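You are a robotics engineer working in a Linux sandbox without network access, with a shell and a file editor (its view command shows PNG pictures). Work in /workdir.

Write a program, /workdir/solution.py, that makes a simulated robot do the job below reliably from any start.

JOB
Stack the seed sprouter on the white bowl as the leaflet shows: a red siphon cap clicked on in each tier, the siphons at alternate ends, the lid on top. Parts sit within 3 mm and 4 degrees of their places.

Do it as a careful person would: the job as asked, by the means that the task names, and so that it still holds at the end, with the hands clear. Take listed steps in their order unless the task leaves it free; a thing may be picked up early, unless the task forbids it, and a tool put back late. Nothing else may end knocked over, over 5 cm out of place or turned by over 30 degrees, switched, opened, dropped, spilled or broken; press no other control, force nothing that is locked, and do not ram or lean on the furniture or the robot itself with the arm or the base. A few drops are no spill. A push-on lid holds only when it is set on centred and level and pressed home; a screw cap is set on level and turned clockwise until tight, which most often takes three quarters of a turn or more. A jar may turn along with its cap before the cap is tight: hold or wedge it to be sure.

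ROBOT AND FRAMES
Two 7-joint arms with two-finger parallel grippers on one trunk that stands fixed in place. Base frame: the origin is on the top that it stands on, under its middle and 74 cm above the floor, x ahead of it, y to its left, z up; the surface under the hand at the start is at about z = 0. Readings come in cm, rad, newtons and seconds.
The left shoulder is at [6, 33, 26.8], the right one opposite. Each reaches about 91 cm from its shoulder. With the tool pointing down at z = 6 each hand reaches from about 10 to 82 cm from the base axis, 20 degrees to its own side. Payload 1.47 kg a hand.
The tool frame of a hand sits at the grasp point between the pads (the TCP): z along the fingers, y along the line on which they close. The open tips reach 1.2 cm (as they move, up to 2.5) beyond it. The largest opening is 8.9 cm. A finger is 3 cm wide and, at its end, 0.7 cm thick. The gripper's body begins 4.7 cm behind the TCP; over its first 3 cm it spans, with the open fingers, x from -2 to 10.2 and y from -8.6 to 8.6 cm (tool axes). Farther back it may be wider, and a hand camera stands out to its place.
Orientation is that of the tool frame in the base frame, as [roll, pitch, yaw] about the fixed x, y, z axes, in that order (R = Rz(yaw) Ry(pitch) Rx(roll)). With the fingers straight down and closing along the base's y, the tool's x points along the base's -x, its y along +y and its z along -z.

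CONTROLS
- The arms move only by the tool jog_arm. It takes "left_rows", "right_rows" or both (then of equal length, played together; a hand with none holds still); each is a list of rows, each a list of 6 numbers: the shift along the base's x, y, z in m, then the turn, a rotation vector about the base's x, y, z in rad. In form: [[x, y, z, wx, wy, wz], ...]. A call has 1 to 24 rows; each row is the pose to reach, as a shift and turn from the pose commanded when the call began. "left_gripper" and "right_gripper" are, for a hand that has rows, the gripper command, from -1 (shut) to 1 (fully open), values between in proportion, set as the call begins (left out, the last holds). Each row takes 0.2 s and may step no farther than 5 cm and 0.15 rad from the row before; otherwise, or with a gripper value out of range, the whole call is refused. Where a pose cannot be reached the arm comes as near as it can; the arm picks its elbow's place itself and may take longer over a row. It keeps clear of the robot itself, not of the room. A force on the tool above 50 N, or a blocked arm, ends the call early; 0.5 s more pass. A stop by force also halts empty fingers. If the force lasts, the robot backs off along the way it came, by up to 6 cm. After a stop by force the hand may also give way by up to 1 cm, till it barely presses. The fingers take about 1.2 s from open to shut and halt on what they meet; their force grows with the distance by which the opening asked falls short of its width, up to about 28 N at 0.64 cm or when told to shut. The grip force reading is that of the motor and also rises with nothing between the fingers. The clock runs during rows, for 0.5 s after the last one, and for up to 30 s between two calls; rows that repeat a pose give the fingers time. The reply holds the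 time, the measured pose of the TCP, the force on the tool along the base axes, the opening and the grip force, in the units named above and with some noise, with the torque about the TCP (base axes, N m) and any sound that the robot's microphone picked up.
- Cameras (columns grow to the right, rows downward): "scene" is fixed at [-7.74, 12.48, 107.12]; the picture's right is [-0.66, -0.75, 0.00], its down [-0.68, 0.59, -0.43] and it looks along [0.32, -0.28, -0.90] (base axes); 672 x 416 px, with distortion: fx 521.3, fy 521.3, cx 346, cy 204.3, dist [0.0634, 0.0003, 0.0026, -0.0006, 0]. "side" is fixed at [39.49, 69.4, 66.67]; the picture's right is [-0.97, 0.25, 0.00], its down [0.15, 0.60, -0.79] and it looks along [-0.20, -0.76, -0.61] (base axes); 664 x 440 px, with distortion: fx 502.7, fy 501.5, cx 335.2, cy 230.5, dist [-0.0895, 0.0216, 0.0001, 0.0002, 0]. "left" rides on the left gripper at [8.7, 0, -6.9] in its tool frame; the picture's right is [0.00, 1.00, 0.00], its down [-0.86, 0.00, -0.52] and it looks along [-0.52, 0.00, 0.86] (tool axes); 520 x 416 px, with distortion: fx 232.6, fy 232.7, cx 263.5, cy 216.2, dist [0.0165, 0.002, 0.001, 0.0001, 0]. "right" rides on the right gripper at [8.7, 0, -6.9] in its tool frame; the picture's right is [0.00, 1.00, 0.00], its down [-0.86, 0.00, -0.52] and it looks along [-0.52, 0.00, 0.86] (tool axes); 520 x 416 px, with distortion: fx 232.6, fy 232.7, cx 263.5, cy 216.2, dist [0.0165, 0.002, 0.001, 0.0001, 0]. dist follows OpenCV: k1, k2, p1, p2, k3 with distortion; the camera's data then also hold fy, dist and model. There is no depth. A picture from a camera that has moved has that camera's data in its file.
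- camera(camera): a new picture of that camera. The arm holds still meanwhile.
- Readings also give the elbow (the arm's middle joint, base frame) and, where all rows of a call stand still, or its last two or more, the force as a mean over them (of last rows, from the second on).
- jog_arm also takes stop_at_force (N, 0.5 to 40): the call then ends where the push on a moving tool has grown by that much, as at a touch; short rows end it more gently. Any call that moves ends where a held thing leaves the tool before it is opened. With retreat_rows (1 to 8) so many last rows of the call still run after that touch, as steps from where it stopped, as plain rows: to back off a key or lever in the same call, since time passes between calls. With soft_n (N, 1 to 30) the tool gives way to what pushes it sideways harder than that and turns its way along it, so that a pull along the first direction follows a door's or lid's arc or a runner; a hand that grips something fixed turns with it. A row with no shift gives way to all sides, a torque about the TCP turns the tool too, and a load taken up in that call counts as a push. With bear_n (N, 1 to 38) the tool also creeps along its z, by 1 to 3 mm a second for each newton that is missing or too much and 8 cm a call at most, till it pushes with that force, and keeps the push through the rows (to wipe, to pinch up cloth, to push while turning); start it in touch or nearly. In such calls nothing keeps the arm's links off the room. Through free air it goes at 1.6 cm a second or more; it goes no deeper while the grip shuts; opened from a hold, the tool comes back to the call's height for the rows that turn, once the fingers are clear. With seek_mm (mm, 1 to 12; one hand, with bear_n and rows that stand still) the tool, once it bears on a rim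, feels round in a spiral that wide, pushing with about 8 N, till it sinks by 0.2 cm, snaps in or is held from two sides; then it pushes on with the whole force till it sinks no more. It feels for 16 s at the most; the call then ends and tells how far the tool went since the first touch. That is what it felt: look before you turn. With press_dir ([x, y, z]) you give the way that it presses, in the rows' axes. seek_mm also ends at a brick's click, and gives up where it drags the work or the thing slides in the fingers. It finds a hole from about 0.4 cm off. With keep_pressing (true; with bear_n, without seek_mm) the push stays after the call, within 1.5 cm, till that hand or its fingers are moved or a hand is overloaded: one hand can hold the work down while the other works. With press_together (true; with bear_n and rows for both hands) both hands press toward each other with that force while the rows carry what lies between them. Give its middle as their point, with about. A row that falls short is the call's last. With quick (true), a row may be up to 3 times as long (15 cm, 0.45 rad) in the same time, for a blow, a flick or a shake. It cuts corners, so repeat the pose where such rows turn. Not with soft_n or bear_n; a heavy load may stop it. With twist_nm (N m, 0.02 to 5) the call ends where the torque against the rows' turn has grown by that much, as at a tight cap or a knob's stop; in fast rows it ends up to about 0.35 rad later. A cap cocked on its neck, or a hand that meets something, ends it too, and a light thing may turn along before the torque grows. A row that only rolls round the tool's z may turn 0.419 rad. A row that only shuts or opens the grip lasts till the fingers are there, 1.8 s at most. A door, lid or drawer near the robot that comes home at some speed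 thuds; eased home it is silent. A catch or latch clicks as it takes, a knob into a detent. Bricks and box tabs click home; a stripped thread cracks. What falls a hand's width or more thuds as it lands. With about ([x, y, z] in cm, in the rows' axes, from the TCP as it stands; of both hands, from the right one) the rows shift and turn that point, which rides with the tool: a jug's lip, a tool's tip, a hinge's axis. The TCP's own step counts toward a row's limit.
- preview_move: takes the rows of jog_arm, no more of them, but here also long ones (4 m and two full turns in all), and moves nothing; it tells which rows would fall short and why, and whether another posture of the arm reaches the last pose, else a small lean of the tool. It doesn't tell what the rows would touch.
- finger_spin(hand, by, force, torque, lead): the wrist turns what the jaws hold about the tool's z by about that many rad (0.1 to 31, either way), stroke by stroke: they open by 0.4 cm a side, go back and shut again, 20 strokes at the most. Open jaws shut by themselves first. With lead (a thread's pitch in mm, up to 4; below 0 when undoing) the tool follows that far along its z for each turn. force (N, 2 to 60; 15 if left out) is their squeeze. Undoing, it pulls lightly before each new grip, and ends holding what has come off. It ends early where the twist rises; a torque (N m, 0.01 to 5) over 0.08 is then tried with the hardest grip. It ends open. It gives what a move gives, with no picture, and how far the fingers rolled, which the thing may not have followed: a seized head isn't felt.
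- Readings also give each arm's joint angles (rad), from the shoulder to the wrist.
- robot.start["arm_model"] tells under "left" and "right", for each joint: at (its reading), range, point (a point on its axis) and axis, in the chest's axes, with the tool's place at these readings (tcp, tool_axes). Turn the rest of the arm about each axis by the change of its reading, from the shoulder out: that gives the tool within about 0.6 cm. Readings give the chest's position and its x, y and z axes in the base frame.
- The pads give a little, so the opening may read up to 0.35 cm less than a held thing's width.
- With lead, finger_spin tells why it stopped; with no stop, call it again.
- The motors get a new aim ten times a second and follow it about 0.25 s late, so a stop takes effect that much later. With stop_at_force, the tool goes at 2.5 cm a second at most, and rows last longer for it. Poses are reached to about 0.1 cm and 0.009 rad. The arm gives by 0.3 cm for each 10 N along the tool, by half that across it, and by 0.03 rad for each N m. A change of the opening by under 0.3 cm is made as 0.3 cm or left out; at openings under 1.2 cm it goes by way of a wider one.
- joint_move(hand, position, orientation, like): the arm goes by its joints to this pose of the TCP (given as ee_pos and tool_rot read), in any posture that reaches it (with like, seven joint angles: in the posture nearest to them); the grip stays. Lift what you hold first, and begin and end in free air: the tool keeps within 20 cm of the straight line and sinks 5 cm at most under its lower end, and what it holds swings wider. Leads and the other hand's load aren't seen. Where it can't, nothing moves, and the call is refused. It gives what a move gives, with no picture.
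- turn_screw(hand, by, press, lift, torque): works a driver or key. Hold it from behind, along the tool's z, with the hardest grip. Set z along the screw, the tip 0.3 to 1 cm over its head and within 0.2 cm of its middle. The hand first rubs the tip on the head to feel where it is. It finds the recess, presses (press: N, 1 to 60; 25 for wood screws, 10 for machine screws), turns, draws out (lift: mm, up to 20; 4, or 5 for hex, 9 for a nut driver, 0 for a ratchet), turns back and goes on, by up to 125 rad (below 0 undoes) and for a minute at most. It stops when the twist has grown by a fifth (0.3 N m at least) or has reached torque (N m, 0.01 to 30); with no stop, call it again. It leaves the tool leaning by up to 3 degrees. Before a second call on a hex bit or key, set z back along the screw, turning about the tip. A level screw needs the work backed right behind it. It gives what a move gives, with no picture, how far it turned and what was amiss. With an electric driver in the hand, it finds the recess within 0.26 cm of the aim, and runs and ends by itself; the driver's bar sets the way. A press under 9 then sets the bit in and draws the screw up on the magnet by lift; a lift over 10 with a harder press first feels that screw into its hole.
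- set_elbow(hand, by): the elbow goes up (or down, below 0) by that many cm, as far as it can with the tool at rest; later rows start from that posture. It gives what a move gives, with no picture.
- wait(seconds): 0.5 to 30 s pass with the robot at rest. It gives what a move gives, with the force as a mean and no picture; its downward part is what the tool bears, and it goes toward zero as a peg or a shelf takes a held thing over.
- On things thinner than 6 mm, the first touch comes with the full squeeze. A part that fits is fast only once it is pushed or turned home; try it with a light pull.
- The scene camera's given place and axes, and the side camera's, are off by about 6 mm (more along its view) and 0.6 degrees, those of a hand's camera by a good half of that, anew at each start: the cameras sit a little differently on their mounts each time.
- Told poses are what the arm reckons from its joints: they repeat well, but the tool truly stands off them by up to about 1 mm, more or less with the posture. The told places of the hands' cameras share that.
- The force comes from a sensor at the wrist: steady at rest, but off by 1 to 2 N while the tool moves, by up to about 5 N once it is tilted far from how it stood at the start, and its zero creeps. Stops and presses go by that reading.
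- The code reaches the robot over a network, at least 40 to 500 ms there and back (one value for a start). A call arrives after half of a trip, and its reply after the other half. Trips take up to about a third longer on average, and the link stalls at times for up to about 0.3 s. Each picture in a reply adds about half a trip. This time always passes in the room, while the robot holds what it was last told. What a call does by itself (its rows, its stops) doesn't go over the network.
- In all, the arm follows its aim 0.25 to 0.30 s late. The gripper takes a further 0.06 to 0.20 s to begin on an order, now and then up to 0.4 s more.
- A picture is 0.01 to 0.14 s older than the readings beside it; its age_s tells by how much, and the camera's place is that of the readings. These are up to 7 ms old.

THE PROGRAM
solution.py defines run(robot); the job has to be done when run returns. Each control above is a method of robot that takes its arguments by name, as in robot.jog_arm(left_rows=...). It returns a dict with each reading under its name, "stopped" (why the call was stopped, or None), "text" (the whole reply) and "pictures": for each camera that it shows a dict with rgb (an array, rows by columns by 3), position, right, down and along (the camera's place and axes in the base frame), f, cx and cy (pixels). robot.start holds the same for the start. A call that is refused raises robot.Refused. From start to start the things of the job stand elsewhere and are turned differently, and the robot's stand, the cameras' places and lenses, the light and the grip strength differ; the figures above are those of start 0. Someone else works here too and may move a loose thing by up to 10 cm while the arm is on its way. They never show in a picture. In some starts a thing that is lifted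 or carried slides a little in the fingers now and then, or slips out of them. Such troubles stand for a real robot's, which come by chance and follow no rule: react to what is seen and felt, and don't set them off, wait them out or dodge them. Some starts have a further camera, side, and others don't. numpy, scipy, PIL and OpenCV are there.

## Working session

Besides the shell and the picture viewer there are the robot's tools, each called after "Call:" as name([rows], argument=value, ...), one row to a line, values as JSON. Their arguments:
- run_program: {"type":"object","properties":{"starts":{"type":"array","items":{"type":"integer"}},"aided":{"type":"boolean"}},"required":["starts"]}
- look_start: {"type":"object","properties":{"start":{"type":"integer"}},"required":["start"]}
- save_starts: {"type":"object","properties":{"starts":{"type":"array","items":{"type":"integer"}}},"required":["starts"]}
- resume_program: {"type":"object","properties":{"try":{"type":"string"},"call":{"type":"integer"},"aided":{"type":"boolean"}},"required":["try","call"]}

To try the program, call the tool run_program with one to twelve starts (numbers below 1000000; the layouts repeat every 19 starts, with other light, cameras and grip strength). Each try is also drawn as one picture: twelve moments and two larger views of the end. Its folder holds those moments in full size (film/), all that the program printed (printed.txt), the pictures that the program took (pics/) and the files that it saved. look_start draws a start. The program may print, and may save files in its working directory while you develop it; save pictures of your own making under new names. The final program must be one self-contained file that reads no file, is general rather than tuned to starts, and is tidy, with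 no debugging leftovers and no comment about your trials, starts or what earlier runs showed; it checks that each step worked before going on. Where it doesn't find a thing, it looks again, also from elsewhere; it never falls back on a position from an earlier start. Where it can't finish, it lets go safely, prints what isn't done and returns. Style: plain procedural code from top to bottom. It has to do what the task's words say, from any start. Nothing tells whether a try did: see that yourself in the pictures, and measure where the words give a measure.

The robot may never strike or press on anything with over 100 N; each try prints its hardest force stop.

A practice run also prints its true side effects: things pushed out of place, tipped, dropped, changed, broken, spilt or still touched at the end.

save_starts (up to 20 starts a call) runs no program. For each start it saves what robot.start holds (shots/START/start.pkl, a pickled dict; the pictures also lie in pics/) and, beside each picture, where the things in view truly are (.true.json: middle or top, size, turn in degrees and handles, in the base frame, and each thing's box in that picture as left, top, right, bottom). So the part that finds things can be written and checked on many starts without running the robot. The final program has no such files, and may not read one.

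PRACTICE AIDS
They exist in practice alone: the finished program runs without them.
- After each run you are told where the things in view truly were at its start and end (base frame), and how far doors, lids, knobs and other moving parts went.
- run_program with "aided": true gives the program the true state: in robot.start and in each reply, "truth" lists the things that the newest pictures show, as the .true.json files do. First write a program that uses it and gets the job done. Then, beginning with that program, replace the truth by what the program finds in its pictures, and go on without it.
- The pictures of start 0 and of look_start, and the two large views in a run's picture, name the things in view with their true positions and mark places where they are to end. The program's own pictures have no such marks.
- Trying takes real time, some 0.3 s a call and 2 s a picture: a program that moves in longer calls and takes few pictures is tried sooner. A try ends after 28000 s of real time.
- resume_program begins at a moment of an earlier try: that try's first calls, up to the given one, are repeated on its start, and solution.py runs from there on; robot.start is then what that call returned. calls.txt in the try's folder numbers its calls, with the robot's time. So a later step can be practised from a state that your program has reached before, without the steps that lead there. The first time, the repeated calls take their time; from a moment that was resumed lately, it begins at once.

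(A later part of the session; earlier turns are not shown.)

View /workdir/v/layouts.png

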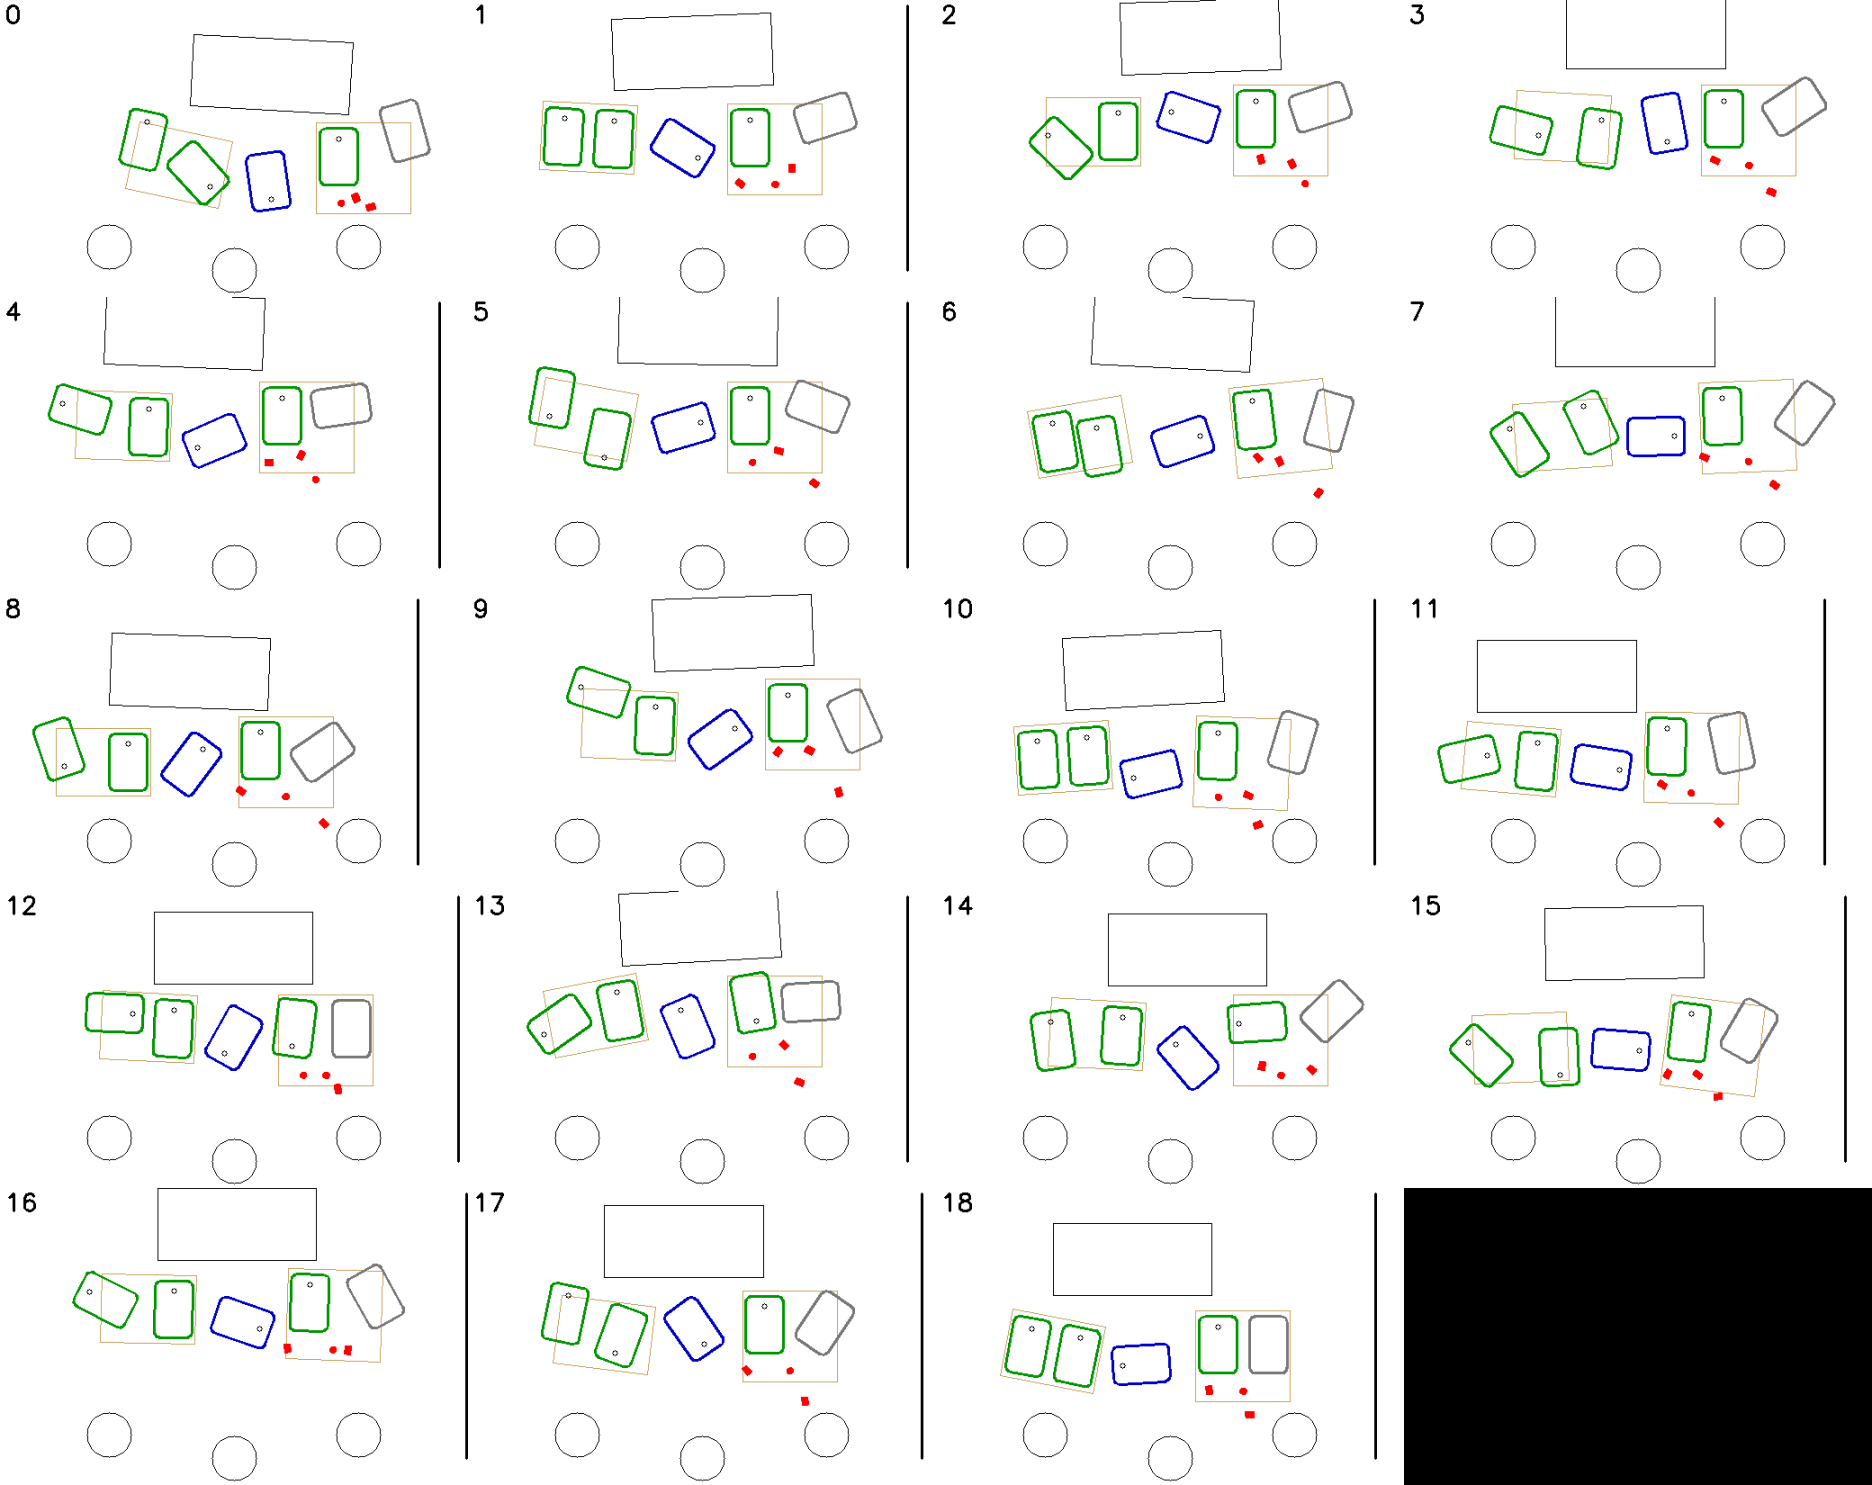

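```bash
cd /workdir && cut -c1-220 runs/008_start1/printed.txt | head -70; echo; cut -c1-220 runs/009_start1/printed.txt | head -50; echo; cut -c1-220 runs/010_start1/printed.txt | head -50; cat lib1.py | head -60
```

```text
stopped (right hand): the arm was blocked; the commanded pose is now the measured one
down t 17.7 [22.6, -19.47, 4.28] [3.129, 0.005, 0.0] F [-0.2, -0.1, 0.1] T [0.02, -0.01, 0.0] gap 3.15 0.1
pinch t 19.4 [22.65, -19.46, 4.33] [3.129, 0.005, 0.0] F [-0.1, -0.2, 0.5] T [0.02, -0.02, -0.01] gap 1.68 27.9
   seen siphon cap [22.9, -10.3, 1.7] -64.0 90 [0.7, 2.8]
   seen siphon cap [22.7, -19.4, 2.0] -90.0 0 [0.9, 3.1]
   seen siphon cap [26.9, -24.1, 1.7] -98.0 89 [0.6, 2.8]
   seen siphon cap [22.9, -10.3, 1.7] -64.0 90 [0.7, 2.7]
   seen siphon cap [22.8, -19.3, 7.7] -90.0 0 [6.6, 8.8]
   seen siphon cap [26.9, -24.0, 1.7] -94.0 90 [0.7, 2.7]
   seen siphon cap [22.9, -10.3, 1.7] -64.0 90 [0.7, 2.7]
   seen siphon cap [39.7, -12.7, 4.7] -90.0 0 [3.6, 5.8]
   seen siphon cap [26.9, -24.0, 1.7] -94.0 90 [0.7, 2.7]
6.8 t 26.3 [39.75, -12.8, 6.93] [3.129, 0.005, 0.0] F [0.0, 0.0, 0.0] T [0.0, 0.02, 0.0] gap 1.68 27.6
6.65 t 27.6 [39.74, -12.79, 6.74] [3.129, 0.005, 0.0] F [-0.2, -0.3, 0.0] T [0.04, -0.03, 0.01] gap 1.68 28.0
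6.5 t 29.0 [39.74, -12.79, 6.62] [3.129, 0.005, 0.0] F [-0.2, -0.3, 0.1] T [0.05, -0.02, 0.01] gap 1.68 27.8
6.35 t 30.4 [39.73, -12.8, 6.39] [3.129, 0.005, 0.0] F [-0.3, -0.2, 0.4] T [0.03, -0.04, 0.01] gap 1.68 27.6
6.2 t 31.7 [39.73, -12.79, 6.3] [3.129, 0.005, 0.0] F [0.1, 0.0, 0.2] T [-0.01, 0.02, 0.0] gap 1.68 27.6
6.05 t 33.1 [39.75, -12.79, 6.18] [3.129, 0.005, 0.0] F [0.0, -0.3, 0.5] T [0.04, 0.02, 0.02] gap 1.68 27.5
5.9 t 34.5 [39.75, -12.78, 5.96] [3.129, 0.005, 0.0] F [0.0, -0.5, 0.3] T [0.06, 0.02, 0.0] gap 1.68 27.9
5.75 t 35.8 [39.77, -12.78, 5.85] [3.129, 0.005, 0.0] F [-0.4, -0.1, 0.2] T [0.02, -0.06, 0.01] gap 1.68 27.9
5.6 t 37.2 [39.78, -12.76, 5.65] [3.129, 0.005, 0.0] F [-0.2, -0.1, 0.5] T [0.01, -0.02, 0.01] gap 1.68 28.0
5.45 t 38.5 [39.76, -12.79, 5.54] [3.129, 0.005, 0.0] F [-0.2, -0.2, 0.3] T [0.01, -0.02, 0.01] gap 1.68 28.3
5.3 t 39.9 [39.75, -12.78, 5.43] [3.129, 0.005, 0.0] F [0.0, -0.2, 0.1] T [0.03, 0.01, 0.01] gap 1.68 27.9
5.15 t 41.3 [39.76, -12.76, 5.21] [3.129, 0.005, 0.0] F [-0.1, -0.3, 0.1] T [0.04, -0.01, 0.01] gap 1.68 27.5
5.0 t 42.6 [39.79, -12.74, 5.2] [3.129, 0.005, 0.0] F [-0.3, -0.1, 2.4] T [0.03, -0.06, 0.01] gap 1.68 28.3
4.85 t 44.0 [39.79, -12.73, 5.18] [3.131, 0.004, 0.0] F [-0.6, -0.6, 6.9] T [-0.01, 0.0, 0.0] gap 1.68 28.1
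4.7 t 45.4 [39.8, -12.72, 5.18] [3.131, 0.004, 0.0] F [-1.4, -1.0, 9.2] T [-0.05, 0.02, 0.01] gap 1.68 27.9
4.55 t 46.7 [39.82, -12.74, 5.17] [3.131, 0.004, 0.0] F [-2.2, -1.8, 11.8] T [-0.01, 0.03, 0.0] gap 1.68 27.4
4.4 t 48.1 [39.87, -12.71, 5.16] [3.131, 0.004, 0.0] F [-3.8, -2.7, 16.3] T [-0.04, 0.07, 0.0] gap 1.68 27.6
4.25 t 49.4 [39.89, -12.67, 5.17] [3.131, 0.0, 0.0] F [-3.2, -2.6, 18.0] T [-0.07, 0.07, 0.01] gap 1.68 28.0
4.1 t 50.8 [39.97, -12.64, 5.12] [3.133, 0.0, 0.0] F [-5.2, -2.3, 21.7] T [-0.02, 0.12, 0.0] gap 1.68 27.8
3.95 t 52.2 [40.03, -12.64, 5.03] [3.134, -0.002, 0.0] F [-4.3, -2.0, 21.0] T [-0.05, 0.05, 0.0] gap 1.68 27.3
   seen sprouting tier [34.6, 23.4, 2.9] -3.0 0 [0.9, 4.9]
   seen sprouting tier [35.3, 36.6, 2.9] -3.0 0 [0.9, 4.9]
   seen sprouting tier [35.2, -12.6, 2.9] 1.0 0 [0.9, 4.9]
   seen siphon cap [23.0, -10.3, 1.7] -64.0 90 [0.7, 2.7]
   seen siphon cap [40.0, -12.6, 2.8] -90.0 1 [1.7, 3.9]
   seen siphon cap [26.9, -24.0, 1.7] -94.0 90 [0.7, 2.7]
pull t 53.9 [39.71, -12.87, 5.22] [3.129, 0.005, 0.0] F [-0.3, -0.1, -0.9] T [0.02, -0.06, 0.0] gap 1.68 28.1
    ['stops so far: 1']
   seen sprouting tier [34.6, 23.4, 2.9] -3.0 0 [0.9, 4.9]
   seen sprouting tier [35.3, 36.6, 2.9] -3.0 0 [0.9, 4.9]
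   seen sprouting tier [34.9, -12.8, 3.1] 0.0 0 [1.0, 5.1]
   seen siphon cap [23.0, -10.3, 1.7] -64.0 90 [0.7, 2.7]
   seen siphon cap [39.7, -12.8, 3.0] -90.0 1 [1.9, 4.1]
   seen siphon cap [26.9, -24.0, 1.7] -94.0 90 [0.7, 2.7]
back t 55.5 [39.75, -12.75, 5.06] [3.131, 0.004, 0.0] F [-0.2, -0.3, 0.5] T [0.1, -0.08, 0.0] gap 1.68 27.4
    ['stops so far: 1', "stopped in row 1 (right hand): the force on the tool changed by as much as was asked; the commanded pose now lies on the row's line, as far along as the tool got"]
   seen sprouting tier [34.6, 23.4, 2.9] -3.0 0 [0.9, 4.9]
   seen sprouting tier [35.3, 36.6, 2.9] -3.0 0 [0.9, 4.9]
   seen sprouting tier [34.9, -12.7, 2.9] 0.0 0 [0.9, 4.9]
   seen siphon cap [23.0, -10.3, 1.7] -64.0 90 [0.7, 2.7]
   seen siphon cap [39.7, -12.7, 2.8] -90.0 0 [1.7, 3.9]
   seen siphon cap [26.9, -24.0, 1.7] -94.0 90 [0.7, 2.7]

 t 39.9 [39.74, -12.79, 5.4] [3.129, 0.005, 0.0] F [0.0, -0.2, 0.1] gap 1.68 28.0 q [0.555, 0.086, -0.014, 2.515, -0.012, 0.552, 0.553]
dict_keys(['stopped', 'clock', 'left_ee_pos', 'left_tool_rot', 'left_contact_force', 'left_mean force', 'left_ft_torque', 'left_finger_gap', 'left_grasp_force', 'left_joint angles', 'left_elbow', 'right_ee_pos', 'right_t
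bear 2 t 42.3 [39.77, -12.79, 5.21] [3.129, 0.005, 0.0] F [-0.4, 0.0, 1.0] T [-0.01, -0.04, 0.02] gap 1.68 27.9
    ['stops so far: 1']
['stopped', 'text', 'clock', "right joints allow a turn about the tool's z of", 'chest position', 'chest axes', 'stops so far', 'truth', 'pictures']
 pull t 44.2 [39.76, -12.77, 5.7] [3.131, 0.003, 0.0] F [-0.4, 0.0, 0.1] T [0.0, -0.04, 0.0] gap 1.68 27.8
    ['stops so far: 1']
[([35.0, -12.7, 2.9], 0)]
bear 4 t 47.9 [39.73, -12.77, 5.2] [3.131, 0.003, 0.0] F [0.0, -0.5, 3.8] T [0.03, -0.02, 0.0] gap 1.68 28.1
    ['stops so far: 1']
['stopped', 'text', 'clock', "right joints allow a turn about the tool's z of", 'chest position', 'chest axes', 'stops so far', 'truth', 'pictures']
 pull t 49.8 [39.75, -12.79, 5.6] [3.129, 0.005, 0.0] F [-0.2, 0.1, 0.2] T [-0.03, 0.0, 0.0] gap 1.68 28.0
    ['stops so far: 1']
[([34.9, -12.8, 2.9], 0)]
bear 6 t 53.5 [39.78, -12.75, 5.2] [3.131, 0.004, 0.0] F [-1.0, -0.7, 6.6] T [-0.06, 0.04, 0.01] gap 1.68 28.1
    ['stops so far: 1']
['stopped', 'text', 'clock', "right joints allow a turn about the tool's z of", 'chest position', 'chest axes', 'stops so far', 'truth', 'pictures']
 pull t 55.4 [39.67, -12.79, 5.39] [3.129, 0.005, 0.0] F [-0.3, -0.1, 0.1] T [0.01, -0.03, 0.01] gap 1.68 27.9
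    ['stops so far: 1']
[([34.9, -12.7, 2.9], 0)]
bear 9 t 59.1 [39.8, -12.73, 5.19] [3.131, 0.004, 0.0] F [-2.3, -1.5, 9.1] T [-0.06, 0.02, -0.01] gap 1.68 28.1
    ['stops so far: 1']
['stopped', 'text', 'clock', "right joints allow a turn about the tool's z of", 'chest position', 'chest axes', 'stops so far', 'truth', 'pictures']
 pull t 61.1 [39.74, -12.86, 5.28] [3.129, 0.005, 0.0] F [-0.3, 0.0, -0.1] T [-0.01, -0.03, 0.0] gap 1.68 27.2
    ['stops so far: 1']
[([34.9, -12.8, 2.9], 0)]
bear 12 t 64.8 [39.89, -12.73, 5.18] [3.131, 0.004, 0.0] F [-2.7, -1.9, 11.2] T [-0.07, 0.04, 0.01] gap 1.68 28.3
    ['stops so far: 1']
['stopped', 'text', 'clock', "right joints allow a turn about the tool's z of", 'chest position', 'chest axes', 'stops so far', 'truth', 'pictures']
 pull t 66.7 [39.76, -12.78, 5.22] [3.129, 0.004, 0.0] F [0.3, 0.0, 0.9] T [0.0, -0.04, 0.01] gap 1.68 28.0
    ['stops so far: 1']
[([35.0, -12.7, 2.9], 0)]
bear 16 t 70.3 [39.88, -12.7, 5.18] [3.133, 0.002, 0.0] F [-3.0, -1.4, 15.0] T [0.03, 0.11, 0.01] gap 1.68 27.6
    ['stops so far: 1']
['stopped', 'text', 'clock', "right joints allow a turn about the tool's z of", 'chest position', 'chest axes', 'stops so far', 'truth', 'pictures']
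 pull t 72.3 [39.84, -12.71, 5.21] [3.131, 0.002, 0.0] F [0.6, -0.4, 4.7] T [0.02, 0.02, 0.01] gap 1.68 27.9
    ['stops so far: 1']
[([35.1, -12.6, 2.9], 0)]
bear 20 t 76.0 [39.97, -12.67, 5.13] [3.135, -0.002, 0.0] F [-4.1, -1.8, 20.9] T [-0.06, 0.14, 0.0] gap 1.68 28.4
    ['stops so far: 1']
['stopped', 'text', 'clock', "right joints allow a turn about the tool's z of", 'chest position', 'chest axes', 'stops so far', 'truth', 'pictures']
 pull t 77.9 [39.94, -12.71, 5.17] [3.135, -0.004, 0.0] F [1.2, 0.6, 7.5] T [0.06, -0.03, 0.0] gap 1.68 27.9
    ['stops so far: 1']
[([35.2, -12.6, 2.9], 0)]

 t 39.9 [39.74, -12.79, 5.4] [3.129, 0.005, 0.0] F [0.0, -0.2, 0.1] gap 1.68 28.0 q [0.555, 0.086, -0.014, 2.515, -0.012, 0.552, 0.553]
bear 6 t 42.3 [39.81, -12.75, 5.19] [3.131, 0.003, 0.0] F [-1.2, -0.9, 7.0] T [-0.04, 0.01, 0.02] gap 1.68 27.9
    ['stops so far: 1']
 pull t 43.6 [39.71, -12.79, 5.61] [3.129, 0.005, 0.0] F [0.2, -0.1, 0.3] T [0.01, 0.04, 0.0] gap 1.68 28.4
    ['stops so far: 1']
[([34.9, -12.8, 2.9], 0), ([39.7, -12.7, 3.3], 0)]
bear 9 t 46.4 [39.78, -12.73, 5.18] [3.131, 0.003, 0.0] F [-2.0, -1.3, 9.1] T [-0.06, 0.03, 0.0] gap 1.68 28.4
    ['stops so far: 1']
 pull t 47.7 [39.7, -12.84, 5.54] [3.129, 0.005, 0.0] F [-0.2, 0.1, 0.2] T [-0.02, -0.01, 0.0] gap 1.68 27.5
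    ['stops so far: 1']
[([34.9, -12.8, 2.9], 0), ([39.7, -12.8, 3.3], 0)]
bear 12 t 50.5 [39.81, -12.77, 5.18] [3.131, 0.003, 0.0] F [-2.7, -1.8, 11.9] T [-0.08, 0.07, 0.0] gap 1.68 27.8
    ['stops so far: 1']
 pull t 51.8 [39.72, -12.81, 5.56] [3.129, 0.005, 0.0] F [-0.5, 0.0, 0.2] T [0.0, -0.07, -0.01] gap 1.68 27.8
    ['stops so far: 1']
[([34.9, -12.7, 2.9], 0), ([39.7, -12.7, 3.3], 0)]
bear 15 t 54.5 [39.88, -12.74, 5.17] [3.133, 0.002, 0.0] F [-4.1, -1.2, 13.9] T [-0.02, 0.05, 0.0] gap 1.68 28.7
    ['stops so far: 1']
 pull t 55.9 [39.71, -12.78, 5.5] [3.13, 0.005, 0.0] F [-0.3, -0.1, 0.0] T [0.01, -0.03, 0.0] gap 1.68 27.7
    ['stops so far: 1']
[([34.9, -12.7, 2.9], 0), ([39.7, -12.7, 3.2], 0)]
bear 18 t 58.6 [39.85, -12.74, 5.17] [3.133, 0.0, 0.0] F [-4.2, -2.5, 17.5] T [-0.13, 0.04, 0.01] gap 1.68 27.5
    ['stops so far: 1']
 pull t 60.0 [39.72, -12.9, 5.37] [3.129, 0.005, 0.0] F [-0.4, 0.3, -0.1] T [-0.06, -0.04, 0.0] gap 1.68 28.0
    ['stops so far: 1']
[([34.9, -12.8, 2.9], 0), ([39.7, -12.8, 3.1], 1)]
bear 21 t 62.7 [39.86, -12.78, 5.0] [3.131, 0.0, 0.0] F [-5.8, -3.8, 20.7] T [-0.13, 0.07, -0.01] gap 1.68 27.9
    ['heard: snap', 'stops so far: 1']
 pull t 64.1 [39.61, -12.89, 5.2] [3.129, 0.004, 0.0] F [-0.3, -0.1, -0.8] T [0.02, -0.07, 0.0] gap 1.68 28.5
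    ['stops so far: 1']
[([34.8, -12.7, 3.1], 0), ([39.6, -12.8, 3.0], 1)]
bear 25 t 66.8 [39.93, -12.71, 4.76] [3.133, -0.004, -0.001] F [-4.4, -3.9, 23.0] T [-0.08, 0.12, -0.01] gap 1.68 27.2
    ['stops so far: 1']
 pull t 68.2 [39.62, -12.95, 4.84] [3.13, 0.003, 0.0] F [0.1, 0.0, -0.8] T [-0.01, 0.0, 0.0] gap 1.68 28.1
    ['stops so far: 1']
[([34.7, -12.8, 3.0], 1), ([39.5, -12.9, 2.9], 1)]
SIGN={'left':-1.0,'right':1.0}
BASE={'left':np.array([6.,33,26.8]),'right':np.array([6.,-33,26.8])}
LINK=np.array([[0,0,0],[0,0,0],[0,0,29.3],[5.25,0,0],[-7.75,0,34.25],[0,0,0],[-7.6,0,9.7]])
QLO=np.array([-3.054,-2.024,-3.054,-0.052,-3.054,-1.658,-3.054]); QHI=np.array([3.054,2.059,3.054,3.159,3.054,3.106,3.054])
def fk(h,q):
    q=np.atleast_2d(q); n=len(q)
    R=np.tile(np.eye(3),(n,1,1)); p=np.tile(BASE[h],(n,1)); P=[];A=[]
    for i in range(7):
        p=p+R@LINK[i]
        a=q[:,i]*(SIGN[h] if i%2==0 else 1); c,s=np.cos(a)[:,None],np.sin(a)[:,None]
        x,y,z=R[:,:,0],R[:,:,1],R[:,:,2]
        P.append(p); A.append(z*SIGN[h] if i%2==0 else y)
        R=np.stack([c*x+s*y,c*y-s*x,z] if i%2==0 else [c*x-s*z,y,s*x+c*z],-1)
    return p+15*R[:,:,2],R*[-1,-1,1],np.stack(P,1),np.stack(A,1)
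def ik(h,p,R,q,iters=40,hold=True):
    q=np.array(q,float)
    for it in range(iters):
        t,T,P,A=fk(h,q)
        e=np.concatenate([(p-t)/25,Rot.from_matrix(R@T.transpose(0,2,1)).as_rotvec()],1)
        J=np.concatenate([np.cross(A,t[:,None]-P)/25,A],2)
        if hold: J[:,2]*=0.0
        d=(J@np.linalg.solve(J.transpose(0,2,1)@J+1e-3*np.eye(6),e[...,None]))[...,0]
        q+=d*np.minimum(1,0.5/(np.abs(d).max(1,keepdims=True)+1e-9))
        q[:,6]=(q[:,6]+np.pi)%(2*np.pi)-np.pi
        q[:,:6]=np.clip(q[:,:6],QLO[:6],QHI[:6])
    return q,(np.abs(e).max(1)<2e-3)&(np.abs(q[:,6])<3.0)
def seed(h,p,R,q3=0.0):
    w=p-24.7*R[:,2]-BASE[h]; az=np.arctan2(w[1],w[0])
    r=max(np.hypot(w[0],w[1])-6,5); d=np.clip(np.hypot(r,w[2]),16,63)
    q2=np.pi/2-np.arctan2(w[2],r)-np.arccos(np.clip((29.77**2+d*d-35.12**2)/(2*29.77*d),-1,1))-0.177
    q4=np.pi-np.arccos(np.clip((29.77**2+35.12**2-d*d)/(2*29.77*35.12),-1,1))+0.4
    pitch=np.arctan2(R[0,2]*np.cos(az)+R[1,2]*np.sin(az),R[2,2])%(2*np.pi)
    q=np.array([SIGN[h]*az-q3,q2,q3,q4,0,pitch-q2-q4,0])
    T=fk(h,q)[1][0]; M=T.T@R
    q[6]=SIGN[h]*np.arctan2(M[1,0]-M[0,1],M[0,0]+M[1,1])
    return q
def jmove(robot,h,p,R,q3=0.0):
    p=np.array(p,float)
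    q,ok=ik(h,p[None],R[None],seed(h,p,R,q3)[None])
    if not ok[0]: print('ik',ok,q.round(3))
    t0=S['r']['clock']
    r=note(robot.joint_move(hand=h,position=list(p),orientation=list(Rot.from_matrix(R).as_euler('xyz')),like=list(q[0])))
    if r['stopped']: print(r['stopped'])
    return r
def gcmd(gap): return float(np.clip(gap/8.9*2-1,-1,1))
def grip(robot,h,gap):
    return note(robot.jog_arm(**{h+'_rows':[[0]*6],h+'_gripper':gcmd(gap)}))
```

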